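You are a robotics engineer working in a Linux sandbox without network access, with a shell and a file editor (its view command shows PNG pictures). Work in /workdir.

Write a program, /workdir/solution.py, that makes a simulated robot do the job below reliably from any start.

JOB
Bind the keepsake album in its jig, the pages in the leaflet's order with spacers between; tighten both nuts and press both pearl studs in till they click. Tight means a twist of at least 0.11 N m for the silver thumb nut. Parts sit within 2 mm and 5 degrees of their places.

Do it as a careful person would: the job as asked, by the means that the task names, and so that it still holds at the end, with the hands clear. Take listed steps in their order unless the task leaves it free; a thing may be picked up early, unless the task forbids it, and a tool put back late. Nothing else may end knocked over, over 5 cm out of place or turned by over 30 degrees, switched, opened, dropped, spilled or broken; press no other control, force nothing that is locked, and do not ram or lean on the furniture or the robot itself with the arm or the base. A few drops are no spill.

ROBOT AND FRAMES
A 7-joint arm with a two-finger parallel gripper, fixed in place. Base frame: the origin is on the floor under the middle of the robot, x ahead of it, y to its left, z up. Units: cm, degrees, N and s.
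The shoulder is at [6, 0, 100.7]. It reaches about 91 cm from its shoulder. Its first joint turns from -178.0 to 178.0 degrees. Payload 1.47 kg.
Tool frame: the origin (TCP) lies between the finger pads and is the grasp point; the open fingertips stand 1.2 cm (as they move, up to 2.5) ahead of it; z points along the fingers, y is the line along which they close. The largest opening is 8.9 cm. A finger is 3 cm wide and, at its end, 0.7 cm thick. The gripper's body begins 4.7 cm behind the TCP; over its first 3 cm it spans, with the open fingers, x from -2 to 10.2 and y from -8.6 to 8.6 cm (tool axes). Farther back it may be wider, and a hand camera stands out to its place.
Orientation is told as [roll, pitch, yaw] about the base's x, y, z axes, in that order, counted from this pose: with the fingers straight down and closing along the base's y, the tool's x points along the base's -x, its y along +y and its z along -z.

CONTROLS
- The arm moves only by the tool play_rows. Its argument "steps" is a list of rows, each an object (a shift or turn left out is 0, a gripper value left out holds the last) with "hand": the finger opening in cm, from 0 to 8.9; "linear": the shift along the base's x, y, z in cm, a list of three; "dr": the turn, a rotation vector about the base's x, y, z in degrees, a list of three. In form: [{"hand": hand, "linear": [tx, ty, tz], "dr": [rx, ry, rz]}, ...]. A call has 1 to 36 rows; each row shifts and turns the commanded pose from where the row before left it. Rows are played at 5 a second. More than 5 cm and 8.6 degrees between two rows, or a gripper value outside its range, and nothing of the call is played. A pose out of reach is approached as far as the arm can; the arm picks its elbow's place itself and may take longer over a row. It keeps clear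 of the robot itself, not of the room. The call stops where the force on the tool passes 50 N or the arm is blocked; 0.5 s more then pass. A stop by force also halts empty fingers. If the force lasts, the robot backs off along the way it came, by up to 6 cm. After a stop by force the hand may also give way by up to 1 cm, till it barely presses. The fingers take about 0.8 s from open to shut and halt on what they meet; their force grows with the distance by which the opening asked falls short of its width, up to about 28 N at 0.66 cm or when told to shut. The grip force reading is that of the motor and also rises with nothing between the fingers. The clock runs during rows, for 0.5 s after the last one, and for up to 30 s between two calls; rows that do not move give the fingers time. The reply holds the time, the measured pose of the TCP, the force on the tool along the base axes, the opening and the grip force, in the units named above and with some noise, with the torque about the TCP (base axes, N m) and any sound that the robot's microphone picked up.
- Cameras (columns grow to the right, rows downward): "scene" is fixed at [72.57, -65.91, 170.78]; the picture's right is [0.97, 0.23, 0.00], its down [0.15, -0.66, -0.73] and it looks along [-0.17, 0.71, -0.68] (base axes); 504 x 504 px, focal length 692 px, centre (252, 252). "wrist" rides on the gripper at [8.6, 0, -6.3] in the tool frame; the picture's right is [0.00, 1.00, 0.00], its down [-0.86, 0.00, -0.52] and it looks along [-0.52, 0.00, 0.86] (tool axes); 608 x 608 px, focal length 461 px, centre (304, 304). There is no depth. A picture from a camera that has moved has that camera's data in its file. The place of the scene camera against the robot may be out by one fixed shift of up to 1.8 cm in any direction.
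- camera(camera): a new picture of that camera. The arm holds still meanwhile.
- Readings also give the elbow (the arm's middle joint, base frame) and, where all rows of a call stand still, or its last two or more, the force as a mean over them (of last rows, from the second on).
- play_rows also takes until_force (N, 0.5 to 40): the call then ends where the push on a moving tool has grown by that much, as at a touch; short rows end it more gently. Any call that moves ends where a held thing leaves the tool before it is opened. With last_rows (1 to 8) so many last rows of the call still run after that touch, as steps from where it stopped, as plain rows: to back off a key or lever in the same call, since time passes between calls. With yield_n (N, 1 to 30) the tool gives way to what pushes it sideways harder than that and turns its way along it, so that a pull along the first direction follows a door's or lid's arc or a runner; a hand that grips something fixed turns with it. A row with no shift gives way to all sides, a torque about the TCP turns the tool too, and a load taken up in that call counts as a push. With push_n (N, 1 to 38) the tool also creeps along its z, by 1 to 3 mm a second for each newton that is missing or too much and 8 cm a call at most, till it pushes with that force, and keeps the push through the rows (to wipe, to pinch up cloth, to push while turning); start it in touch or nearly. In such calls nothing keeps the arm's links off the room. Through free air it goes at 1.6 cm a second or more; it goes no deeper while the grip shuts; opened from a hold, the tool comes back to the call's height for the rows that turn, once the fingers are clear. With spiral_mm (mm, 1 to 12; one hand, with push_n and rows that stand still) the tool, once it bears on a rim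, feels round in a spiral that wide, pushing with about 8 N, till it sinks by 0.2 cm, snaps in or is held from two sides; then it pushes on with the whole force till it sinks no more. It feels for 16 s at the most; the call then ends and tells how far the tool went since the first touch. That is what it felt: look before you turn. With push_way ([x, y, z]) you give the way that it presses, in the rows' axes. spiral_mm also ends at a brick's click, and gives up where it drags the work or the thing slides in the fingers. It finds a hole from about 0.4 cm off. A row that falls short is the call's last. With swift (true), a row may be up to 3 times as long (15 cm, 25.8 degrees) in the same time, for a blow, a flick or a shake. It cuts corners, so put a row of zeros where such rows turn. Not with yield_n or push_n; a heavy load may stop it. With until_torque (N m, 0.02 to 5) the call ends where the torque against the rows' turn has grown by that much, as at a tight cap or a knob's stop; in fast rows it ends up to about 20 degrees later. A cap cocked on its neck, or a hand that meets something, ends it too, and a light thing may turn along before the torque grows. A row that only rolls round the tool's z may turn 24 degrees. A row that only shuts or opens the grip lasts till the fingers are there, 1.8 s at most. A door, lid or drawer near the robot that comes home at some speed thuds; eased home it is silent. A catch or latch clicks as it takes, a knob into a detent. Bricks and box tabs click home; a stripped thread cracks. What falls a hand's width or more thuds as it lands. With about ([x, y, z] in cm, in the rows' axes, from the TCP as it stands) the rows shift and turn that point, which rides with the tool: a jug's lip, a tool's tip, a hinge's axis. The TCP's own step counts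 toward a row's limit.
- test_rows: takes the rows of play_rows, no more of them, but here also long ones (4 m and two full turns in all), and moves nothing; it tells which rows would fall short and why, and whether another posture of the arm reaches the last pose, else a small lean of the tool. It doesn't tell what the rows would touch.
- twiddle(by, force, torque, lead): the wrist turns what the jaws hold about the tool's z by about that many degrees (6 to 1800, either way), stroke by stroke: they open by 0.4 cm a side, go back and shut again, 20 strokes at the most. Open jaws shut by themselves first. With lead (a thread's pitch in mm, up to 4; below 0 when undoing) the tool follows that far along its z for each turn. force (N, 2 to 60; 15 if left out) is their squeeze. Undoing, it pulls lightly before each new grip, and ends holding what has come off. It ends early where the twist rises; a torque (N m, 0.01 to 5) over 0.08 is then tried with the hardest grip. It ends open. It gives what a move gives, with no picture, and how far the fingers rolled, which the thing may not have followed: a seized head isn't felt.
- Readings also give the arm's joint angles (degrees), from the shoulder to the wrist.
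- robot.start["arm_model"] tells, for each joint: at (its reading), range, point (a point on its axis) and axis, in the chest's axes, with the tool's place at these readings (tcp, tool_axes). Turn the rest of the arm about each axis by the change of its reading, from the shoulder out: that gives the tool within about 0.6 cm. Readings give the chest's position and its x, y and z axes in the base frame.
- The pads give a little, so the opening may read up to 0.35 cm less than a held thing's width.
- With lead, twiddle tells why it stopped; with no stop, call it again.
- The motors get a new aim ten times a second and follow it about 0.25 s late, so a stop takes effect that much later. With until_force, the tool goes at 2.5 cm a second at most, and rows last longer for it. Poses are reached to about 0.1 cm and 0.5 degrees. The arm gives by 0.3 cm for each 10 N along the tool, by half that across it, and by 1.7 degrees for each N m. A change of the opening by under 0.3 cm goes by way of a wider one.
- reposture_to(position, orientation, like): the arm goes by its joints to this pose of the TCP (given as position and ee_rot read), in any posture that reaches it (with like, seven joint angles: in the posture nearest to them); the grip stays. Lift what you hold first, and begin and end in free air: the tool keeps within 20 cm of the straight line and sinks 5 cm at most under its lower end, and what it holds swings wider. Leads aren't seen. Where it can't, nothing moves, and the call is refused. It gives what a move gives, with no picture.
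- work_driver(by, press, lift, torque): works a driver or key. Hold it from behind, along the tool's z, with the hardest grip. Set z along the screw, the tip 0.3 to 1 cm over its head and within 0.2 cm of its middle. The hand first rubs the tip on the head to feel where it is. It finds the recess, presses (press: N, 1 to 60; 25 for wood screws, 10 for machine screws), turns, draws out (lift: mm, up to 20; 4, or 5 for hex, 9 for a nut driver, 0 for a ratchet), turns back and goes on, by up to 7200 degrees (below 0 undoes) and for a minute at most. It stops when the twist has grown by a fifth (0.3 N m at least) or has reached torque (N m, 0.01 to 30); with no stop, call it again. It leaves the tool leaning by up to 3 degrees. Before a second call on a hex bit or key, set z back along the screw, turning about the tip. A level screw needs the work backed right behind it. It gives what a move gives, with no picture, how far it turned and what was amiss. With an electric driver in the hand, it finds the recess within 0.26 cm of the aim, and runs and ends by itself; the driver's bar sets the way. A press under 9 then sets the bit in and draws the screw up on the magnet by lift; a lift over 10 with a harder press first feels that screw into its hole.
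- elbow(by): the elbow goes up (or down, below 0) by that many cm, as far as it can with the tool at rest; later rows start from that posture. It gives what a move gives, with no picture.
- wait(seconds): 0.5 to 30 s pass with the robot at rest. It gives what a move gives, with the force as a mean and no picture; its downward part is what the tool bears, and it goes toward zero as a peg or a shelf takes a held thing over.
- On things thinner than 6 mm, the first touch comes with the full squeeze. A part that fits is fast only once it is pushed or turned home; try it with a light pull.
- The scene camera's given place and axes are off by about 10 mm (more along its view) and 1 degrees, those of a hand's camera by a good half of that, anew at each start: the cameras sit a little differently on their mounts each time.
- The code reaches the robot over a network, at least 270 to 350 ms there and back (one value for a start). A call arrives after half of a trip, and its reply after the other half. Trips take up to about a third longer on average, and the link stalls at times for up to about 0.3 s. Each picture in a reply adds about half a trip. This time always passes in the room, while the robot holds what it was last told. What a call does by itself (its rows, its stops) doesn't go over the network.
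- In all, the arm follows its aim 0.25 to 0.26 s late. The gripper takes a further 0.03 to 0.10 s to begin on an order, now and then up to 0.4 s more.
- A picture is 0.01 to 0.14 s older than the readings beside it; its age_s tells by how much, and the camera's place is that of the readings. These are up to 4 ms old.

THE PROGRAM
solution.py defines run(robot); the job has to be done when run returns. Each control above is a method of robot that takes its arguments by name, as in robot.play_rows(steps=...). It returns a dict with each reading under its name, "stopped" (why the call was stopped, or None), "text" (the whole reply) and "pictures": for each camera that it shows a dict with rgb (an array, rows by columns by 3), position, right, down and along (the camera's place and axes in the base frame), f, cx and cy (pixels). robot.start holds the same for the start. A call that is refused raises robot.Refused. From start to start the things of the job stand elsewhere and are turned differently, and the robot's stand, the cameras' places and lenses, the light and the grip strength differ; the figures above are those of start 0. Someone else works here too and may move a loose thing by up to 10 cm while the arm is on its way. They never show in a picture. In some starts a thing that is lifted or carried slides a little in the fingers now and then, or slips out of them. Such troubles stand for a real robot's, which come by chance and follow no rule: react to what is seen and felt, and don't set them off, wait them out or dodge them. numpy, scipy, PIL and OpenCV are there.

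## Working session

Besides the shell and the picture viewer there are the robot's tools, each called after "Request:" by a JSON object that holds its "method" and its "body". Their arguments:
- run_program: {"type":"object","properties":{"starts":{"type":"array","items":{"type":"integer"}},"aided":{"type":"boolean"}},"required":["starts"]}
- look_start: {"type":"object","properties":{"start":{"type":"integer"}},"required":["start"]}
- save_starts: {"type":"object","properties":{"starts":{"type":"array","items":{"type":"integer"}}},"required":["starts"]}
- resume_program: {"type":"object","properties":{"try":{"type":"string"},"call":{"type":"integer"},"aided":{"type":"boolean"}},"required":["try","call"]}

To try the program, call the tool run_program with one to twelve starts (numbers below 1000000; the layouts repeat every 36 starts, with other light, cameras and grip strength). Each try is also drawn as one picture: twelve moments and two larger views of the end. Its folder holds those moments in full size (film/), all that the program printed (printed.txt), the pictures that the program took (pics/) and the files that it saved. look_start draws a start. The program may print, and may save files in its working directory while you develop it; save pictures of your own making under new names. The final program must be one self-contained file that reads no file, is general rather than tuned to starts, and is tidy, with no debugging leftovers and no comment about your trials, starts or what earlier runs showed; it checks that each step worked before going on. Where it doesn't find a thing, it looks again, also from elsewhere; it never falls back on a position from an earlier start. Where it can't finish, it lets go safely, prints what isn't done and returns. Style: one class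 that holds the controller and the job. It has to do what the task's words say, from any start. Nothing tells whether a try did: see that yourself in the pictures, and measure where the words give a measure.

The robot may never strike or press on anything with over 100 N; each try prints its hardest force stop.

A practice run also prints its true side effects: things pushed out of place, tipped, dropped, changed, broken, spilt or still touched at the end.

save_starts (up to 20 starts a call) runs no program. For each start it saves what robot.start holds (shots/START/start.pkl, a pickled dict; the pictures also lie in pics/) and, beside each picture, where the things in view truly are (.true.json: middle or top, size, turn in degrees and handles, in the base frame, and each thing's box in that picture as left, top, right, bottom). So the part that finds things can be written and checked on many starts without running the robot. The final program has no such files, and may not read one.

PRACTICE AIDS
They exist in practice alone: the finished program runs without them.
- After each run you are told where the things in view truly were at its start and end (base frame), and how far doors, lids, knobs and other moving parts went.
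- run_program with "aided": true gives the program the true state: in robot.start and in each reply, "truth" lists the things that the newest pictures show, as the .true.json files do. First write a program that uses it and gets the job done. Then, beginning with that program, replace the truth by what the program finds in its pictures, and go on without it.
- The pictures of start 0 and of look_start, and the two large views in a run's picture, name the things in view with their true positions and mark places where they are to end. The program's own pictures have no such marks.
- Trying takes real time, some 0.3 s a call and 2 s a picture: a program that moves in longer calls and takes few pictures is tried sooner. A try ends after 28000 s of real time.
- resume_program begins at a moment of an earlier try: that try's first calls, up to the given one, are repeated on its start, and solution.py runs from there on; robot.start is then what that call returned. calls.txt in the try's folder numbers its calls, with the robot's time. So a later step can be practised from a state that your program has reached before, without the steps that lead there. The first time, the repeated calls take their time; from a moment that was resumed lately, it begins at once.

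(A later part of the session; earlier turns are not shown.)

Request:
{"method": "run_program", "body": {"starts": [1,2,3,18,25,35,4,10], "aided": true}}

```text
start 1: the program ran to its end; ended at 134 s after 54 calls; force stops 0; side effects: none; picture: runs/034_start1/film.png
truly, at the start (base frame, cm): spacer strip middle [35.2, 29.8, 75.8], turned -42.0 degrees; pink page middle [74.7, 1.4, 75.9], turned -45.0 degrees; spacer strip middle [37.9, 32.7, 75.8], turned -42.0 degrees; yellow page middle [70.8, 16.7, 75.9], turned -45.0 degrees; spacer strip middle [40.6, 35.7, 75.8], turned -42.0 degrees; green page middle [69.0, -4.5, 75.9], turned -45.0 degrees; spacer strip middle [43.3, 38.6, 75.8], turned -42.0 degrees; blue page middle [65.1, 10.9, 75.9], turned -45.0 degrees; spacer strip middle [46.0, 41.5, 75.8], turned -42.0 degrees; purple page middle [59.3, 5.1, 75.9], turned -45.0 degrees; spacer strip middle [48.7, 44.5, 75.8], turned -42.0 degrees; front cover middle [86.8, 6.4, 75.6], turned 76.0 degrees; silver thumb nut middle [45.6, 24.6, 74.5], turned -88.0 degrees; pearl stud middle [51.1, 17.5, 74.8], turned 71.0 degrees; silver thumb nut middle [57.2, 16.0, 74.5], turned -13.0 degrees; back cover middle [55.9, 28.7, 77.2], turned -45.0 degrees
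truly, at the end (base frame, cm): pink page middle [74.7, 1.4, 75.9], turned -45.0 degrees; yellow page middle [70.8, 16.8, 75.9], turned -45.0 degrees; green page middle [69.0, -4.5, 75.9], turned -44.0 degrees; spacer strip middle [43.3, 38.6, 75.8], turned -42.0 degrees; blue page middle [65.0, 10.9, 75.9], turned -45.0 degrees; spacer strip middle [46.0, 41.5, 75.8], turned -42.0 degrees; purple page middle [59.3, 5.1, 75.9], turned -44.0 degrees; spacer strip middle [48.7, 44.5, 75.8], turned -42.0 degrees; front cover middle [86.5, 7.5, 75.5], turned 76.0 degrees; pearl stud middle [51.1, 17.5, 74.8], turned 71.0 degrees; page rest middle [69.9, 6.1, 74.8], turned -45.0 degrees; album leaflet middle [72.1, 40.7, 87.3], turned -45.0 degrees; back cover middle [55.9, 28.7, 77.2], turned -45.0 degrees
35 v8 calibrate: True [55.77 28.64 73.97] yaw -45.0 tilt [0. 0.] mount [-0.31  0.67 -0.35] [0.3  0.08 0.49]
48 v9 read_leaflet: ['pink', 'yellow', 'green', 'blue', 'purple']
88 v14 survey: spacer[-16.1   2.3   2. ] spacer[-15.9  -1.7   1.9] spacer[-16.3   6.2   2. ] spacer[-15.7  -5.7   2. ] spacer[-15.5  -9.7   2. ] spacer[-15.4 -13.7   2. ] nut[ -4.4 -10.    0.9] stud[-22.2  18.    0.9] yellow[19.   2.4  1.6] blue[19.1 -5.9  1.9] nut[10.  -8.   0.9] stud[  4.5 -11.1   0.9] pink[32.7 -5.8  1.8] green[ 32.8 -14.    1.8] purple[ 19.1 -14.1   1.8] front[37.8  6.3  1.6] ['table', 'jig', 'posts', 'leaflet', 'spacer rest', 'page rest']
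96 v15 examine: True front cover [37.77  6.32  1.68] yaw 121.2 tilt [32.4 -0.2]
134 v16 grip_at: False front cover [37.72  6.26  1.5 ] yaw 121.1 tilt [32.6  0. ] lean 30 yaw -141 d0.20 o7.56 [-0.96  0.97  0.84] pitch 51.2 roll 25.9
134 v16 pick: ERR TypeError("<lambda>() missing 1 required positional argument: 'f'")

start 2: the program ran to its end; ended at 123 s after 52 calls; force stops 0; side effects: none; picture: runs/034_start2/film.png
truly, at the start (base frame, cm): spacer strip middle [34.5, 22.8, 75.8], turned -44.0 degrees; pink page middle [74.5, -4.2, 75.9], turned -47.0 degrees; spacer strip middle [37.2, 25.7, 75.8], turned -44.0 degrees; yellow page middle [71.2, 11.4, 75.9], turned -47.0 degrees; spacer strip middle [40.0, 28.6, 75.8], turned -44.0 degrees; green page middle [66.5, -10.1, 75.9], turned 170.0 degrees; spacer strip middle [42.8, 31.5, 75.8], turned -44.0 degrees; blue page middle [65.2, 5.8, 75.9], turned -47.0 degrees; spacer strip middle [45.5, 34.4, 75.8], turned -44.0 degrees; purple page middle [58.9, -1.8, 75.5], turned 28.0 degrees; spacer strip middle [48.3, 37.3, 75.8], turned -44.0 degrees; front cover middle [89.7, -2.2, 74.6], turned 108.0 degrees; silver thumb nut middle [35.6, 46.5, 74.5], turned -20.0 degrees; pearl stud middle [60.2, 28.5, 74.8], turned -163.0 degrees; silver thumb nut middle [42.7, 50.3, 74.5], turned -178.0 degrees; pearl stud middle [24.6, 32.3, 74.8], turned -30.0 degrees
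truly, at the end (base frame, cm): spacer strip middle [34.5, 22.8, 75.8], turned -44.0 degrees; pink page middle [74.4, -4.2, 75.9], turned -47.0 degrees; spacer strip middle [37.2, 25.7, 75.8], turned -44.0 degrees; yellow page middle [71.2, 11.3, 75.9], turned -47.0 degrees; spacer strip middle [40.0, 28.6, 75.8], turned -44.0 degrees; spacer strip middle [42.8, 31.5, 75.8], turned -44.0 degrees; blue page middle [65.2, 5.8, 75.9], turned -47.0 degrees; spacer strip middle [45.5, 34.4, 75.8], turned -44.0 degrees; purple page middle [58.9, -1.8, 75.5], turned 28.0 degrees; spacer strip middle [48.3, 37.3, 75.8], turned -44.0 degrees; front cover middle [90.7, -2.1, 74.2], turned 115.0 degrees; silver thumb nut middle [35.6, 46.5, 74.5], turned -20.0 degrees; pearl stud middle [60.2, 28.5, 74.8], turned -163.0 degrees; silver thumb nut middle [42.7, 50.3, 74.5], turned -178.0 degrees; pearl stud middle [24.6, 32.3, 74.8], turned -30.0 degrees; pencil case middle [102.5, 8.9, 77.0], turned -51.0 degrees
33 v9 calibrate: True [55.8  21.58 73.98] yaw -45.0 tilt [0. 0.] mount [ 0.35 -0.05  0.3 ] [ 0.88  0.11 -0.2 ]
45 v10 read_leaflet: ['pink', 'yellow', 'green', 'blue', 'purple']
83 v15 survey: spacer[-16.4   5.9   2. ] spacer[-16.3   1.8   2.1] spacer[-16.  -10.2   2. ] spacer[-16.2  -2.2   2.1] spacer[-16.1  -6.2   2. ] spacer[-16.  -14.2   2.1] nut[-29.6  11.1   0.9] nut[-31.9   3.3   0.9] stud[-1.7  7.7  0.9] stud[-29.2 -14.3   0.9] yellow[18.1  3.8  1.7] blue[17.8 -4.5  1.9] front[40.8  7.3  0.9] pink[31.5 -5.   1.7] green[ 30.  -14.9   1.6] purple[ 18.7 -14.4   1.2] ['table', 'jig', 'posts', 'leaflet', 'spacer rest', 'page rest']
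91 v16 examine: True front cover [40.77  7.21  0.86] yaw 153.0 tilt [10.2  0.4]
123 v17 grip_at: False front cover [40.72  6.97  1.5 ] yaw 153.0 tilt [10.7 -0.1] lean 46 yaw -222 d0.35 o7.01 [-0.65  0.31  2.57] pitch 51.4 roll -9.4
123 v17 pick: ERR TypeError("<lambda>() missing 1 required positional argument: 'f'")

start 3: the program ran to its end; ended at 118 s after 52 calls; force stops 0; side effects: none; picture: runs/034_start3/film.png
truly, at the start (base frame, cm): spacer strip middle [30.8, 34.0, 75.8], turned -45.0 degrees; pink page middle [74.2, 3.9, 75.9], turned -41.0 degrees; spacer strip middle [33.6, 36.8, 75.8], turned -45.0 degrees; yellow page middle [69.2, 19.0, 75.9], turned -41.0 degrees; spacer strip middle [36.4, 39.7, 75.8], turned -45.0 degrees; green page middle [68.8, -2.3, 75.9], turned -41.0 degrees; spacer strip middle [39.2, 42.5, 75.8], turned -45.0 degrees; blue page middle [63.8, 12.7, 75.9], turned -41.0 degrees; spacer strip middle [42.1, 45.3, 75.8], turned -45.0 degrees; purple page middle [58.5, 6.5, 75.9], turned -41.0 degrees; spacer strip middle [44.9, 48.2, 75.8], turned -45.0 degrees; front cover middle [85.1, 17.2, 74.2], turned 126.0 degrees; silver thumb nut middle [38.9, 25.9, 74.5], turned 150.0 degrees; pearl stud middle [55.5, 39.6, 74.8], turned 160.0 degrees; silver thumb nut middle [26.4, 49.8, 74.5], turned 89.0 degrees; pearl stud middle [45.2, 56.5, 74.8], turned -162.0 degrees
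truly, at the end (base frame, cm): spacer strip middle [30.8, 34.0, 75.8], turned -45.0 degrees; pink page middle [74.2, 3.9, 75.9], turned -41.0 degrees; spacer strip middle [33.6, 36.8, 75.8], turned -45.0 degrees; yellow page middle [69.2, 19.0, 75.9], turned -41.0 degrees; spacer strip middle [36.4, 39.7, 75.8], turned -45.0 degrees; spacer strip middle [39.2, 42.5, 75.8], turned -45.0 degrees; blue page middle [63.8, 12.7, 75.9], turned -41.0 degrees; spacer strip middle [42.1, 45.3, 75.8], turned -45.0 degrees; purple page middle [58.5, 6.5, 75.9], turned -41.0 degrees; spacer strip middle [44.9, 48.2, 75.8], turned -45.0 degrees; front cover middle [85.4, 17.1, 74.2], turned 127.0 degrees; silver thumb nut middle [38.9, 25.9, 74.5], turned 150.0 degrees; pearl stud middle [55.5, 39.6, 74.8], turned 160.0 degrees; silver thumb nut middle [26.4, 49.8, 74.5], turned 89.0 degrees; pearl stud middle [45.2, 56.5, 74.8], turned -162.0 degrees; pencil case middle [99.0, 19.5, 77.0], turned -51.0 degrees
29 v8 calibrate: True [52.25 32.18 73.95] yaw -44.9 tilt [0. 0.] mount [-0.01  0.13 -0.49] [ 0.05 -0.45 -0.36]
37 v9 read_leaflet: ['pink', 'yellow', 'green', 'blue', 'purple']
78 v14 survey: spacer[-16.5  -9.9   2. ] spacer[-16.5 -13.9   2. ] spacer[-16.5  -5.9   1.9] spacer[-16.5   2.1   2. ] spacer[-16.5  -1.9   1.9] spacer[-16.5   6.1   1.9] nut[-30.8  -5.9   0.9] stud[-3.   7.1  0.9] stud[-22.3  12.2   0.9] yellow[21.3  2.5  1.7] blue[21.9 -5.7  1.9] nut[ -5.  -14.1   0.9] spacer[35.4 -2.7  1.8] front[33.8 12.4  0.4] pink[35.5 -4.6  1.9] green[ 36.2 -12.8   1.9] purple[ 22.6 -13.8   2. ] ['table', 'jig', 'posts', 'leaflet', 'spacer rest', 'page rest']
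86 v15 examine: True front cover [33.8  12.59  0.42] yaw 171.3 tilt [0.2 0.1]
118 v16 grip_at: False front cover [33.72 12.38  1.5 ] yaw 171.4 tilt [ 0.4 -0.4] lean 30 yaw -203 d0.35 o7.0 [-1.24 -0.28  2.58] pitch 30.3 roll -0.3
118 v16 pick: ERR TypeError("<lambda>() missing 1 required positional argument: 'f'")

start 18: the program ran to its end; ended at 120 s after 50 calls; force stops 0; side effects: none; picture: runs/034_start18/film.png
truly, at the start (base frame, cm): spacer strip middle [35.6, 34.9, 75.8], turned -40.0 degrees; pink page middle [74.1, 11.3, 75.9], turned -49.0 degrees; spacer strip middle [38.2, 38.0, 75.8], turned -40.0 degrees; yellow page middle [71.3, 26.9, 75.9], turned -49.0 degrees; spacer strip middle [40.8, 41.0, 75.8], turned -40.0 degrees; green page middle [67.9, 5.9, 75.9], turned -49.0 degrees; spacer strip middle [43.3, 44.1, 75.8], turned -40.0 degrees; blue page middle [65.1, 21.5, 75.9], turned -49.0 degrees; spacer strip middle [45.9, 47.2, 75.8], turned -40.0 degrees; purple page middle [59.0, 16.1, 75.9], turned -49.0 degrees; spacer strip middle [48.5, 50.2, 75.8], turned -40.0 degrees; front cover middle [85.0, 14.2, 75.8], turned 108.0 degrees; silver thumb nut middle [23.4, 44.6, 74.5], turned -28.0 degrees; pearl stud middle [49.2, 28.8, 74.8], turned 36.0 degrees; silver thumb nut middle [30.4, 51.6, 74.5], turned 158.0 degrees; pearl stud middle [26.6, 49.6, 74.8], turned 40.0 degrees
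truly, at the end (base frame, cm): spacer strip middle [35.6, 34.9, 75.8], turned -40.0 degrees; pink page middle [74.1, 11.3, 75.9], turned -49.0 degrees; spacer strip middle [38.2, 38.0, 75.8], turned -40.0 degrees; yellow page middle [71.3, 26.9, 75.9], turned -49.0 degrees; spacer strip middle [40.8, 41.0, 75.8], turned -40.0 degrees; spacer strip middle [43.3, 44.1, 75.8], turned -40.0 degrees; blue page middle [65.1, 21.5, 75.9], turned -49.0 degrees; spacer strip middle [45.9, 47.2, 75.8], turned -40.0 degrees; purple page middle [59.0, 16.1, 75.9], turned -49.0 degrees; spacer strip middle [48.5, 50.2, 75.8], turned -40.0 degrees; front cover middle [85.7, 14.3, 75.7], turned 122.0 degrees; silver thumb nut middle [23.4, 44.6, 74.5], turned -28.0 degrees; pearl stud middle [49.2, 28.8, 74.8], turned 36.0 degrees; silver thumb nut middle [30.4, 51.6, 74.5], turned 158.0 degrees; pearl stud middle [26.6, 49.6, 74.8], turned 40.0 degrees; page rest middle [69.6, 16.4, 74.8], turned -49.0 degrees
34 v8 calibrate: True [55.78 35.72 73.95] yaw -45.0 tilt [0. 0.] mount [ 0.12 -0.81 -0.15] [-0.42 -0.19  0.33]
42 v9 read_leaflet: ['pink', 'yellow', 'green', 'blue', 'purple']
80 v14 survey: spacer[-14.  -10.9   1.9] spacer[-14.4  -6.9   2. ] spacer[-14.7  -2.9   1.9] spacer[-15.1   1.1   1.9] spacer[-15.4   5.1   1.9] spacer[-13.7 -14.9   2. ] nut[-29.2 -16.7   0.9] nut[-29.2  -6.7   0.9] stud[ 0.2 -9.2  0.9] stud[-30.2 -10.8   0.9] yellow[17.1  4.8  1.5] blue[16.5 -3.4  1.2] purple[ 16.1 -11.7   1.9] front[35.9  5.4  2. ] pink[30.3 -4.4  1.6] green[ 29.7 -12.5   1.9] ['table', 'jig', 'posts', 'leaflet', 'spacer rest', 'page rest']
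88 v15 examine: True front cover [35.87  5.46  1.96] yaw 152.7 tilt [  6. -14.]
120 v16 grip_at: False front cover [35.75  5.44  1.5 ] yaw 152.8 tilt [  6.  -14.5] lean 38 yaw -222 d0.45 o6.99 [-0.96 -0.02  2.72] pitch 52.9 roll -0.3
120 v16 pick: ERR TypeError("<lambda>() missing 1 required positional argument: 'f'")

start 25: the program ran to its end; ended at 118 s after 50 calls; force stops 0; side effects: none; picture: runs/034_start25/film.png
truly, at the start (base frame, cm): spacer strip middle [34.0, 23.9, 75.8], turned -46.0 degrees; pink page middle [75.2, -2.8, 75.9], turned -37.0 degrees; spacer strip middle [36.8, 26.7, 75.8], turned -46.0 degrees; yellow page middle [69.3, 11.9, 75.9], turned -37.0 degrees; spacer strip middle [39.7, 29.5, 75.8], turned -46.0 degrees; green page middle [70.2, -9.4, 75.9], turned -37.0 degrees; spacer strip middle [42.6, 32.2, 75.8], turned -46.0 degrees; blue page middle [64.3, 5.4, 75.9], turned -37.0 degrees; spacer strip middle [45.5, 35.0, 75.8], turned -46.0 degrees; purple page middle [59.4, -1.1, 75.9], turned -37.0 degrees; spacer strip middle [48.4, 37.8, 75.8], turned -46.0 degrees; front cover middle [87.2, 4.0, 75.3], turned -101.0 degrees; silver thumb nut middle [45.1, 9.1, 74.5], turned -7.0 degrees; pearl stud middle [41.3, 16.1, 74.8], turned -73.0 degrees; silver thumb nut middle [21.3, 29.5, 74.5], turned 125.0 degrees; pearl stud middle [52.0, 11.4, 74.8], turned -103.0 degrees
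truly, at the end (base frame, cm): spacer strip middle [34.0, 23.9, 75.8], turned -46.0 degrees; pink page middle [75.2, -2.8, 75.9], turned -37.0 degrees; spacer strip middle [36.8, 26.7, 75.8], turned -46.0 degrees; yellow page middle [69.3, 11.9, 75.9], turned -37.0 degrees; spacer strip middle [39.7, 29.5, 75.8], turned -46.0 degrees; green page middle [70.2, -9.4, 75.9], turned -37.0 degrees; spacer strip middle [42.6, 32.2, 75.8], turned -46.0 degrees; blue page middle [64.3, 5.4, 75.9], turned -37.0 degrees; spacer strip middle [45.5, 35.0, 75.8], turned -46.0 degrees; purple page middle [59.4, -1.1, 75.9], turned -37.0 degrees; spacer strip middle [48.4, 37.8, 75.8], turned -46.0 degrees; front cover middle [87.6, 4.4, 75.4], turned -123.0 degrees; silver thumb nut middle [45.1, 9.1, 74.5], turned -7.0 degrees; pearl stud middle [41.3, 16.1, 74.8], turned -73.0 degrees; silver thumb nut middle [21.3, 29.5, 74.5], turned 125.0 degrees; pearl stud middle [52.0, 11.4, 74.8], turned -103.0 degrees
32 v9 calibrate: True [55.8  21.57 73.98] yaw -45.0 tilt [0. 0.] mount [-0.1  -0.84 -0.14] [-0.15 -0.28  0.27]
45 v10 read_leaflet: ['pink', 'yellow', 'green', 'blue', 'purple']
82 v15 survey: spacer[-17.   -9.9   2. ] spacer[-17.1 -13.9   2.1] spacer[-16.9  -5.9   2. ] spacer[-16.8   2.1   1.9] spacer[-16.7   6.1   1.9] spacer[-16.8  -1.9   1.9] stud[ -6.3 -14.    0.9] nut[  1.3 -16.5   0.9] yellow[16.3  2.7  1.6] blue[17.5 -5.4  1.9] purple[ 18.6 -13.6   1.9] stud[ 4.3 -9.8  0.9] front[34.6  9.8  1.4] pink[31.  -3.6  1.7] green[ 32.1 -11.7   2. ] ['table', 'jig', 'posts', 'leaflet', 'spacer rest', 'page rest']
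91 v16 examine: True front cover [34.67  9.84  1.5 ] yaw -55.7 tilt [-26.3  -0.4]
118 v17 grip_at: False front cover [34.73  9.92  1.5 ] yaw -55.7 tilt [-26.4  -0.4] lean 46 yaw -131 d0.35 o7.0 [-0.4   0.36  1.36] pitch 59.9 roll 22.7
118 v17 pick: ERR TypeError("<lambda>() missing 1 required positional argument: 'f'")

start 35: the program ran to its end; ended at 124 s after 52 calls; force stops 0; side effects: none; picture: runs/034_start35/film.png
truly, at the start (base frame, cm): spacer strip middle [39.2, 24.5, 75.8], turned -37.0 degrees; pink page middle [77.4, -0.7, 75.9], turned -47.0 degrees; spacer strip middle [41.6, 27.7, 75.8], turned -37.0 degrees; yellow page middle [74.2, 14.9, 75.9], turned -47.0 degrees; spacer strip middle [44.1, 30.8, 75.8], turned -37.0 degrees; green page middle [68.3, -2.1, 75.9], turned 135.0 degrees; spacer strip middle [46.5, 34.0, 75.8], turned -37.0 degrees; blue page middle [68.2, 9.3, 75.9], turned -47.0 degrees; spacer strip middle [48.9, 37.2, 75.8], turned -37.0 degrees; purple page middle [58.2, 6.1, 75.9], turned 165.0 degrees; spacer strip middle [51.4, 40.4, 75.8], turned -37.0 degrees; front cover middle [86.7, 6.0, 75.5], turned -80.0 degrees; silver thumb nut middle [47.7, 12.9, 74.5], turned -17.0 degrees; pearl stud middle [54.9, 52.5, 74.8], turned -77.0 degrees; silver thumb nut middle [49.8, 49.1, 74.5], turned 53.0 degrees; pearl stud middle [56.5, 55.7, 74.8], turned -140.0 degrees
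truly, at the end (base frame, cm): spacer strip middle [39.2, 24.5, 75.8], turned -37.0 degrees; pink page middle [77.4, -0.7, 75.9], turned -47.0 degrees; spacer strip middle [41.6, 27.7, 75.8], turned -37.0 degrees; yellow page middle [74.2, 14.8, 75.9], turned -47.0 degrees; spacer strip middle [44.1, 30.8, 75.8], turned -37.0 degrees; green page middle [68.3, -2.1, 75.9], turned 135.0 degrees; spacer strip middle [46.5, 34.0, 75.8], turned -37.0 degrees; blue page middle [68.2, 9.3, 75.9], turned -47.0 degrees; spacer strip middle [48.9, 37.2, 75.8], turned -37.0 degrees; purple page middle [58.2, 6.1, 75.9], turned 165.0 degrees; spacer strip middle [51.4, 40.4, 75.8], turned -37.0 degrees; front cover middle [87.5, 6.1, 75.5], turned -72.0 degrees; silver thumb nut middle [47.7, 12.9, 74.5], turned -17.0 degrees; pearl stud middle [54.9, 52.5, 74.8], turned -77.0 degrees; silver thumb nut middle [49.8, 49.1, 74.5], turned 53.0 degrees; pearl stud middle [56.5, 55.7, 74.8], turned -140.0 degrees
36 v9 calibrate: True [59.32 25.12 73.98] yaw -44.9 tilt [0. 0.] mount [-0.08 -0.59  0.04] [-0.4   0.58 -0.3 ]
48 v10 read_leaflet: ['pink', 'yellow', 'green', 'blue', 'purple']
84 v15 survey: spacer[-15.8   1.3   1.9] spacer[-15.3  -2.7   2. ] spacer[-16.3   5.2   2.1] spacer[-14.7  -6.7   2. ] spacer[-14.2 -10.7   2. ] spacer[-13.7 -14.6   2.1] nut[  0.5 -16.9   0.9] nut[-23.6  10.3   0.9] stud[-22.5  16.1   0.9] stud[-23.6  19.4   0.9] yellow[17.8  3.3  1.7] blue[17.4 -4.9  1.4] purple[ 12.7 -14.3   1.8] stud[ 21.4 -11.5   0.9] stud[ 21.4 -14.5   0.9] front[32.9  5.8  1.5] pink[31.1 -5.5  1.7] green[ 25.7 -13.    1.7] ['table', 'jig', 'posts', 'leaflet', 'spacer rest', 'page rest']
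93 v16 examine: True front cover [32.88  5.79  1.72] yaw -35.0 tilt [ 3.  -5.1]
124 v17 grip_at: False front cover [32.81  5.61  1.5 ] yaw -35.0 tilt [ 2.2 -4.7] lean 42 yaw -223 d0.55 o7.62 [-1.2  -0.26  2.28] pitch 37.4 roll 1.6
124 v17 pick: ERR TypeError("<lambda>() missing 1 required positional argument: 'f'")

start 4: the program ran to its end; ended at 113 s after 50 calls; force stops 0; side effects: none; picture: runs/034_start4/film.png
truly, at the start (base frame, cm): spacer strip middle [30.8, 41.1, 75.8], turned -45.0 degrees; pink page middle [70.7, 14.4, 75.9], turned -44.0 degrees; spacer strip middle [33.6, 43.9, 75.8], turned -45.0 degrees; yellow page middle [66.5, 29.7, 75.9], turned -44.0 degrees; spacer strip middle [36.4, 46.7, 75.8], turned -45.0 degrees; green page middle [65.0, 8.4, 75.9], turned -44.0 degrees; spacer strip middle [39.2, 49.6, 75.8], turned -45.0 degrees; blue page middle [60.8, 23.8, 75.9], turned -44.0 degrees; spacer strip middle [42.1, 52.4, 75.8], turned -45.0 degrees; purple page middle [50.9, 19.9, 75.9], turned 97.0 degrees; spacer strip middle [44.9, 55.2, 75.8], turned -45.0 degrees; front cover middle [83.8, 20.1, 75.2], turned 71.0 degrees; silver thumb nut middle [41.1, 32.2, 74.5], turned -111.0 degrees; pearl stud middle [53.5, 48.3, 74.8], turned -122.0 degrees; silver thumb nut middle [23.5, 52.4, 74.5], turned -13.0 degrees; pearl stud middle [24.1, 41.2, 74.8], turned 91.0 degrees
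truly, at the end (base frame, cm): pink page middle [70.7, 14.4, 75.9], turned -44.0 degrees; green page middle [65.0, 8.4, 75.9], turned -44.0 degrees; spacer strip middle [39.2, 49.6, 75.8], turned -45.0 degrees; blue page middle [60.8, 23.8, 75.9], turned -44.0 degrees; spacer strip middle [42.1, 52.4, 75.8], turned -45.0 degrees; purple page middle [50.9, 19.9, 75.9], turned 97.0 degrees; spacer strip middle [44.9, 55.2, 75.8], turned -45.0 degrees; front cover middle [84.1, 20.3, 75.3], turned 59.0 degrees; pearl stud middle [53.5, 48.3, 74.8], turned -122.0 degrees; pencil case middle [99.0, 26.6, 77.0], turned -51.0 degrees; page rest middle [65.8, 19.1, 74.8], turned -44.0 degrees; album leaflet middle [68.6, 51.3, 87.3], turned -45.0 degrees; back cover middle [52.3, 39.3, 77.2], turned -45.0 degrees
30 v8 calibrate: True [52.25 39.25 73.99] yaw -45.0 tilt [0. 0.] mount [ 0.38 -0.09 -1.1 ] [ 0.23 -0.25  0.09]
38 v9 read_leaflet: ['pink', 'yellow', 'green', 'blue', 'purple']
80 v14 survey: spacer[-16.5 -13.9   1.9] spacer[-16.5   6.2   1.9] spacer[-16.5  -9.9   1.9] spacer[-16.5   2.2   1.9] spacer[-16.5  -5.9   1.9] spacer[-16.5  -1.9   1.9] nut[ -3.  -12.9   0.9] nut[-29.6 -11.    0.9] stud[-5.6  7.1  0.9] stud[-21.4 -18.4   0.9] yellow[16.7  3.4  1.8] blue[17.  -4.8  2. ] purple[ 12.7 -14.6   2. ] stud[-14.6   4.4   0.9] front[35.9  8.9  1.4] pink[30.6 -4.5  1.7] green[ 30.8 -12.7   1.8] ['table', 'jig', 'posts', 'leaflet', 'spacer rest', 'page rest']
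88 v15 examine: True front cover [35.92  8.81  1.43] yaw 116.5 tilt [24.3 -0.3]
113 v16 grip_at: False front cover [35.79  8.76  1.5 ] yaw 116.5 tilt [24.9 -0.3] lean 38 yaw -120 d0.28 o6.08 [-0.99  0.19  0.96] pitch 43.5 roll 24.4
113 v16 pick: ERR TypeError("<lambda>() missing 1 required positional argument: 'f'")

start 10: the program ran to its end; ended at 145 s after 66 calls; force stops 0; side effects: none; picture: runs/034_start10/film.png
truly, at the start (base frame, cm): spacer strip middle [36.6, 25.6, 75.8], turned -50.0 degrees; pink page middle [80.7, -1.5, 75.9], turned -44.0 degrees; spacer strip middle [39.7, 28.2, 75.8], turned -50.0 degrees; yellow page middle [76.6, 13.9, 75.9], turned -44.0 degrees; spacer strip middle [42.7, 30.8, 75.8], turned -50.0 degrees; green page middle [75.7, -9.0, 75.9], turned 161.0 degrees; spacer strip middle [45.8, 33.4, 75.8], turned -50.0 degrees; blue page middle [70.9, 7.9, 75.9], turned -44.0 degrees; spacer strip middle [48.8, 36.0, 75.8], turned -50.0 degrees; purple page middle [64.9, -0.2, 75.5], turned -145.0 degrees; spacer strip middle [51.9, 38.6, 75.8], turned -50.0 degrees; front cover middle [91.6, 6.8, 75.2], turned -134.0 degrees; pearl stud middle [31.8, 42.0, 74.8], turned -161.0 degrees; silver thumb nut middle [27.2, 36.6, 74.5], turned -76.0 degrees; pearl stud middle [63.2, 31.5, 74.8], turned -148.0 degrees; spacer rest middle [42.2, 34.5, 74.8], turned -50.0 degrees
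truly, at the end (base frame, cm): spacer strip middle [36.6, 25.6, 75.8], turned -50.0 degrees; pink page middle [80.7, -1.5, 75.9], turned -44.0 degrees; spacer strip middle [39.7, 28.2, 75.8], turned -50.0 degrees; yellow page middle [76.6, 13.9, 75.9], turned -44.0 degrees; spacer strip middle [42.7, 30.8, 75.8], turned -50.0 degrees; green page middle [75.7, -9.0, 75.9], turned 161.0 degrees; spacer strip middle [45.8, 33.4, 75.8], turned -50.0 degrees; blue page middle [70.9, 7.9, 75.9], turned -44.0 degrees; spacer strip middle [48.8, 36.0, 75.8], turned -50.0 degrees; purple page middle [64.9, -0.2, 75.5], turned -145.0 degrees; spacer strip middle [51.9, 38.6, 75.8], turned -50.0 degrees; front cover middle [50.8, 16.5, 74.2], turned -75.0 degrees; pearl stud middle [31.8, 42.0, 74.8], turned -161.0 degrees; silver thumb nut middle [27.2, 36.6, 74.5], turned -76.0 degrees; pearl stud middle [63.2, 31.5, 74.8], turned -148.0 degrees; back cover middle [59.4, 25.2, 77.2], turned -45.0 degrees
36 v9 calibrate: True [59.31 25.12 74.  ] yaw -45.0 tilt [0. 0.] mount [0.56 0.14 0.07] [ 0.12 -0.27  0.51]
48 v10 read_leaflet: ['pink', 'yellow', 'green', 'blue', 'purple']
85 v15 survey: spacer[-15.1   0.2   2. ] spacer[-14.8   4.2   2. ] spacer[-15.4  -3.8   1.9] spacer[-15.7  -7.8   2. ] spacer[-16.1 -11.8   2. ] spacer[-16.4 -15.7   2. ] pink[34.  -3.8  1.9] nut[-30.8 -14.7   0.9] stud[-1.8  6.9  0.9] stud[-31.   -7.6   0.9] nut[-27.6  22.4   0.9] yellow[20.2  4.2  1.6] blue[20.4 -4.   1.8] front[35.9  9.9  1.2] green[ 35.8 -12.7   1.7] purple[ 21.8 -14.    1.3] ['table', 'jig', 'posts', 'leaflet', 'spacer rest', 'page rest']
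92 v16 examine: True front cover [35.82  9.91  1.48] yaw -89.6 tilt [10.  -6.8]
111 v17 grip_at: True front cover [35.8   9.89  1.45] yaw -89.6 tilt [ 9.9 -6.7] lean 52 yaw -133 d0.55 o5.23 [-0.62  0.04  2.63] pitch 58.3 roll 0.1
111 v17 pick: ERR TypeError("<lambda>() missing 1 required positional argument: 'f'")
111 v18 measure_grip: True [-0.59 -0.02  2.67] pitch 58.5 roll 0.8 (array([1.  , 1.  , 1.  , 0.64]), np.float64(-0.12))
5.23
114 v19 measure_grip: True [-0.6  -0.02  2.67] pitch 58.5 roll 0.8 (array([1.  , 1.  , 1.  , 0.64]), np.float64(-0.1))
5.23
118 v20 measure_grip: True [-0.59 -0.02  2.67] pitch 58.5 roll 0.8 (array([1.  , 1.  , 1.  , 0.59]), np.float64(-0.13))
5.23
139 v20 put_down: [  1.64 -13.06   7.64] lean 56 yaw -75
144 v21 examine: True front cover [  0.05 -12.15   0.4 ] yaw -30.1 tilt [-0.1 -0.3]
```

```bash
cd /workdir && ls && wc -l src/*.py && cat build.sh && cat src/00_head.py src/01_const.py src/10_arm.py
```

```text
JJ.pkl
__pycache__
base.py
build.sh
cal.py
col.py
dev.py
ed.py
fing.py
j1.py
last.sh
main.py
mont.py
pics
runs
shots
solution.py
src
start0
t1.py
t10.py
t11.py
t12.py
t13.py
t14.py
t15.py
t16.py
t17.py
t18.py
t19.py
t2.py
t3.py
t4.py
t5.py
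t6.py
t7.py
t8.py
t9.py
tab.py
tab2.py
truth.py
v
  101 src/00_head.py
   90 src/01_const.py
  101 src/10_arm.py
   92 src/15_room.py
   72 src/20_cam.py
   97 src/30_cal.py
  159 src/35_plates.py
  135 src/38_rounds.py
  114 src/40_stock.py
  248 src/45_pick.py
  188 src/60_job.py
   13 src/70_run.py
 1410 total
#!/bin/bash
cd /workdir; cat src/*.py > main.py
"""Binds the keepsake album: spacers and pages onto the posts, the cover, two nuts, two studs.

Lengths are in cm and angles in degrees. Poses are 4 x 4 matrices in the base frame. The frame of
a flat part lies in the middle of its upper face, with x along it and y toward its post holes.
The frame of a nut or a stud lies in the middle of its cylinder, with z up through its top.
"""
from itertools import product
from types import SimpleNamespace as Record

import cv2
import numpy as np
from scipy.ndimage import gaussian_filter1d
from scipy.optimize import least_squares, linear_sum_assignment
from scipy.spatial.transform import Rotation

X, Y, Z = np.eye(3)
CUBE = np.array(list(product((-1.0, 1.0), repeat=3)))


def pose(axes=np.eye(3), place=(0, 0, 0)):
    matrix = np.eye(4)
    matrix[:3, :3], matrix[:3, 3] = axes, place
    return matrix


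def shift(x=0, y=0, z=0):
    return pose(place=(x, y, z))


def turn(vector):
    """The rotation matrix of a rotation vector."""
    return cv2.Rodrigues(np.radians(np.asarray(vector, float)))[0]


def turn_between(axes, goal):
    return Rotation.from_matrix(goal[:3, :3] @ axes[:3, :3].T).as_rotvec(degrees=True)


def nudge(frame, step):
    """The frame after a turn (step[:3]) and a shift (step[3:]) in its own axes."""
    return frame @ pose(turn(step[:3]), step[3:6])


def carry(frame, points):
    return np.asarray(points, float) @ frame[:3, :3].T + frame[:3, 3]


def local(frame, points):
    return (np.asarray(points, float) - frame[:3, 3]) @ frame[:3, :3]


def moved(frame, vector):
    return pose(frame[:3, :3], frame[:3, 3] + vector)


def length(vector):
    return np.linalg.norm(vector, axis=-1)


def unit(vector):
    return vector / np.maximum(length(vector), 1e-9)[..., None]


def bearing(vector):
    return np.degrees(np.arctan2(vector[..., 1], vector[..., 0]))


def angle(one, other):
    return np.degrees(np.arccos(np.clip(np.sum(unit(one) * unit(other), -1), -1, 1)))


def swing(start, goal):
    """The shortest rotation vector that takes one direction to another."""
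    return unit(np.cross(start, goal)) * angle(start, goal)


def lattice(*axes):
    return np.array(list(product(*axes)), float)


def box(frame, *spans):
    """A box, as a pose whose axes are its half edges. A single number spans both ways."""
    spans = np.array([span if np.ndim(span) else (-span, span) for span in spans], float)
    return frame @ pose(np.diag(np.ptp(spans, axis=1) / 2), spans.mean(1))


def corners(solid):
    return carry(solid, CUBE)


def gap(ones, others):
    """The least gap between two lists of boxes, by their separating axes; below 0 they overlap."""
    one, other = (np.swapaxes(np.array(boxes)[:, :3], 1, 2) for boxes in (ones, others))
    one, other = np.broadcast_arrays(one[:, None], other[None])
    edges = np.concatenate([one[..., :3, :], other[..., :3, :]], -2)
    crossed = np.cross(one[..., :3, None, :], other[..., None, :3, :]).reshape(*one.shape[:2], 9, 3)
    axes = unit(np.concatenate([edges, crossed + (0, 0, 1e-7)], -2))
    apart = abs(axes @ (one - other)[..., 3, :, None])[..., 0]
    return (apart - abs(axes @ np.swapaxes(edges, -1, -2)).sum(-1)).max(-1).min()


# The robot.
DOWN = np.diag([-1.0, 1.0, -1.0])
SHOULDER = np.array([6.0, 0.0, 100.7])
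UPPER_ARM, FOREARM, WRIST_OFFSET, HAND_LENGTH = 29.77, 35.12, 7.6, 24.7
FOREARM_SKEW = 12.75
CAMERA_MOUNT = pose(np.array([[0, 1, 0], [-0.856, 0, -0.517], [-0.517, 0, 0.856]]).T,
                    (8.64, 0, -6.35))
WIDE_OPEN, FINGER_HALF_WIDTH = 8.9, 1.48
USUAL_TABLE_HEIGHT = 75.0
HOME_POSTURE = (33, -5, 0, 105, 0, 75, -100)
HOME_PLACE, HOME_YAW = (40, 22, 106), -45

# The kit. Colours are log R/G and log B/G.
PAGE_LENGTH, PAGE_WIDTH, ORNAMENT = 11.0, 5.2, 0.4
POST_X, POST_Y, POST_TOP, BACK_COVER_TOP = 3.6, 1.9, 5.7, 1.0
POST_PROUD, NUT_LEAD, NUT_TORQUE = 0.83, 0.8, 0.17
STUD_X, STUD_Y = 3.9, -0.9
BUTTON_X, BUTTON_Y, BUTTON_RADIUS, BUTTON_EYE = 3.5, -0.7, 1.05, 0.26
TABLE_COLOUR, BROWN, WHITE = (0.05, -0.15), (0.32, -0.3), (0.03, -0.05)
PAGE_COLOURS = {"pink": (0.32, 0.03), "yellow": (0.14, -0.87), "green": (-0.35, -0.47),
                "blue": (-0.36, 0.26), "purple": (0.28, 0.37)}
FACE_GRID = lattice(np.linspace(-0.45, 0.45, 15), np.linspace(-0.4, 0.4, 9), (0,))


def plate(name, colour, size, holes=(), relief=0.0, rails=()):
    """A flat kind of thing; its holes come in mirrored pairs, each as x, y and radius.

    Its outline has points on the upper edges, the way out of the plate at each, and the number of
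    the side that each lies on; the holes are side 4.
    """
    half, rows = np.array(size) / 2, []
    holes = [(side * x, y, radius) for x, y, radius in holes for side in (-1, 1)]
    for side, (along, out) in enumerate(((X, Y), (X, -Y), (Y, X), (Y, -X))):
        rows += [(*(share * along * (half - 0.35) + out * half), *out, side)
                 for share in np.linspace(-1, 1, 24 if side < 2 else 12)]
    for (x, y, radius), yaw in product(holes, range(0, 360, 30)):
        rows.append((*((x, y, 0) + radius * turn(Z * yaw)[0]), *-turn(Z * yaw)[0], 4))
    rows = np.array(rows)
    return Record(name=name, flat=True, colour=np.array(colour), size=2 * half, width=size[1],
                  spans=(half[0], half[1], (-size[2], relief)), rails=rails, holes=holes,
                  outline=rows[:, :3], outward=rows[:, 3:6], sides=rows[:, 6].astype(int))


def turned(name, profile, rims, brass=(0, 0)):
    """A round kind of thing, by its profile and its sharp rims, each as radius and height.

    Its skin has points on the surface with their normals; it is brass between two heights.
    """
    profile, rows = np.array(profile, float), []
    for low, high in zip(profile, profile[1:]):
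        count = int(length(high - low) / 0.1) + 1
        rows += [(*(low + (high - low) * (k + 0.5) / count), *unit(high - low)[::-1] * (1, -1)) for k in range(count)]
    rows, radius = np.array(rows), profile[:, 0].max()
    spokes = np.array([turn(Z * yaw)[0] for yaw in range(0, 360, 8)])
    return Record(name=name, flat=False, width=2 * radius, profile=profile, meridian=rows, brass=brass,
                  spans=(radius, radius, (profile[0, 1], profile[-1, 1])),
                  rims=np.concatenate([r * spokes + z * Z for r, z in rims]),
                  skin=np.concatenate([r * spokes[::4] + z * Z for r, z, _, _ in rows[::2]]))


PAGES = [plate(name + " page", colour, (PAGE_LENGTH, PAGE_WIDTH, 0.2), [(POST_X, POST_Y, 0.29)], ORNAMENT)
         for name, colour in PAGE_COLOURS.items()]
COVER = plate("front cover", (0.9, 0.04), (PAGE_LENGTH, PAGE_WIDTH, 0.4),
              [(POST_X, POST_Y, 0.29), (STUD_X, STUD_Y, 0.22)])
SPACER = plate("spacer", WHITE, (PAGE_LENGTH, 1.4, 0.4), [(POST_X, 0, 0.29)])
NUT = turned("thumb nut", [(0, -0.65), (0.53, -0.65), (0.53, -0.45), (0.87, -0.45), (0.87, 0.45), (0, 0.45)],
             [(0.87, 0.45), (0.87, -0.45), (0.25, 0.45), (0.53, -0.65), (0.25, -0.65)])
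POST = turned("post", [(0, -0.7), (0.24, -0.7), (0.24, -0.07), (0.18, 0), (0, 0)], [(0.18, 0)])
STUD = turned("pearl stud", [(0, -0.75), (0.18, -0.75), (0.18, -0.35), (0.75, -0.35), (0.75, 0.35), (0.67, 0.35),
                             (0.6, 0.52), (0.45, 0.65), (0.25, 0.72), (0, 0.75)],
              [(0.72, 0.35), (0.72, -0.35), (0.17, -0.72)], brass=(-1, 0.36))
PAGE_REST = plate("page rest", BROWN, (25.0, 23.6, 0.8), rails=(-11.2, -2.35, 2.35, 11.2))
SPACER_REST = plate("spacer rest", BROWN, (17.8, 23.6, 0.8), rails=(0.8, 5.2))
RAIL = plate("rail", BROWN, (8.0, 2.0, 0.8))
LEAFLET = plate("leaflet", WHITE, (42.0, 29.7, 0.0))
LEAFLET_SLOPE, LEAFLET_FOOT = 59.5, 1.0

# Where to look for parts, as x and y from the jig and the camera's distance.
SURVEY = ((-22, -4, 38), (-26, 14, 34), (0, -3, 34), (28, -3, 40), (42, 6, 40))
HOOK_PULL = 3.5
BESIDE = (0, 0.36)
PROBES = (((0, 0), (0, 0), (0.12, 0), (-0.12, 0)), ((0, 0), (0, 0.12), (0, -0.12), (0.22, 0), (-0.22, 0)),
          ((0.12, 0.12), (-0.12, -0.12), (0.12, -0.12), (-0.12, 0.12)))
MAP_HALF, MAP_SCALE = (60, 40), 2


class Unfinished(Exception):
    """A step of the job cannot be done."""




class AlbumBinder:
    """The controller of the arm and its hand camera, and the job that they do."""

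    def __init__(self, robot):
        self.robot = robot
        self.reading = self.tool = self.aim = None
        self.note(robot.start)
        self.mount = CAMERA_MOUNT
        self.tint = np.zeros(3, np.float32)
        self.jig = self.album = None
        self.table = USUAL_TABLE_HEIGHT
        self.fixtures = {}
        self.tabletop = 0
        self.parts, self.missed = [], []
        self.held = self.rest_slid = None

    # ---------------------------------------------------------------- the arm

    def note(self, reply, aim=None):
        """Keeps a reply's readings, and the commanded pose as long as the arm follows it."""
        self.reading = reply
        axes = Rotation.from_euler("xyz", reply["ee_rot"], degrees=True).as_matrix()
        self.tool = pose(axes @ DOWN, reply["position"])
        follows = (aim is not None and not reply["stopped"]
                   and length(aim[:3, 3] - self.tool[:3, 3]) < 0.5
                   and length(turn_between(aim, self.tool)) < 1.2)
        self.aim = aim if follows else self.tool
        return reply

    def play(self, path, hand=None, step=4.0, rest=1, **options):
        """Goes through the poses in straight lines and returns why it stopped, if it did."""
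        rows, last = [], self.aim
        for goal in path:
            way, rotation = goal[:3, 3] - last[:3, 3], turn_between(last, goal)
            count = int(max(1, np.ceil(length(way) / step), np.ceil(length(rotation) / 8.4)))
            rows += [({"linear": list(way / count), "dr": list(rotation / count)},
                      pose(turn(rotation * k / count) @ last[:3, :3], last[:3, 3] + way * k / count))
                     for k in range(1, count + 1)]
            last = goal
        rows += [({}, last) for _ in range(rest)]
        if hand is not None:
            rows[0][0]["hand"] = float(hand)
        for first in range(0, len(rows), 36):
            steps, aims = zip(*rows[first:first + 36])
            if self.note(self.robot.play_rows(steps=list(steps), **options), aims[-1])["stopped"]:
                break
        return self.reading["stopped"]

    def set_hand(self, opening):
        self.play([], hand=opening, rest=3)

    def go_home(self):
        """Takes up a sound posture high over the table."""
        self.note(self.robot.reposture_to(position=list(HOME_PLACE), orientation=[0, 0, HOME_YAW],
                                          like=list(HOME_POSTURE)))

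    def mind_elbow(self):
        """Raises the elbow where it has sagged aside, since that winds the shoulder toward its stop."""
        if abs(self.reading["joint angles"][2]) > 30:
            self.note(self.robot.elbow(by=20))
            self.play([])

    def corrected(self, goal):
        """The pose to command so that the arm's present lag puts the tool at the goal."""
        return pose(turn(turn_between(self.tool, self.aim)) @ goal[:3, :3],
                    goal[:3, 3] + self.aim[:3, 3] - self.tool[:3, 3])

    @staticmethod
    def posture(tool):
        """The arm at this pose: its spare reach, its wrist and forearm, and whether the wrist is at ease.

        The elbow stays up, unless the arm is nearly stretched: then it goes where it reaches farthest.
        """
        along = tool[:3, 2]
        heel = tool[:3, 3] - HAND_LENGTH * along
        forearm = unit(heel - SHOULDER)
        for _ in range(4):
            back = -unit(forearm - (forearm @ along) * along)
            wrist = heel + WRIST_OFFSET * back
            span = length(wrist - SHOULDER)
            cosine = (span ** 2 + FOREARM ** 2 - UPPER_ARM ** 2) / (2 * span * FOREARM)
            dip = np.degrees(np.arccos(min(cosine, 1))) + FOREARM_SKEW
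            line = unit(wrist - SHOULDER)
            forearm = turn(unit(np.cross(Z, line)) * dip) @ line
            spare = UPPER_ARM + FOREARM - span
            if spare < 6:
                break
        twist, bend = angle(np.cross(along, forearm), np.cross(forearm, Z)), angle(forearm, along)
        easy = (twist < 100 and 14 < bend < 150 or spare < 6 and bend < 25) and abs(bearing(-back @ tool[:3, :3])) < 160
        return Record(spare=spare, wrist=wrist, forearm=forearm, easy=easy)

    def reaches(self, tool, spare=0.6):
        arm = self.posture(tool)
        return arm.spare > spare and arm.easy

    @staticmethod
    def tool_axes(yaw, lean=0, roll=0):
        """Fingers down, turned by yaw; a lean swings the fingertips toward the camera's side."""
        return turn(Z * yaw) @ DOWN @ turn(Y * lean) @ turn(X * roll)
```

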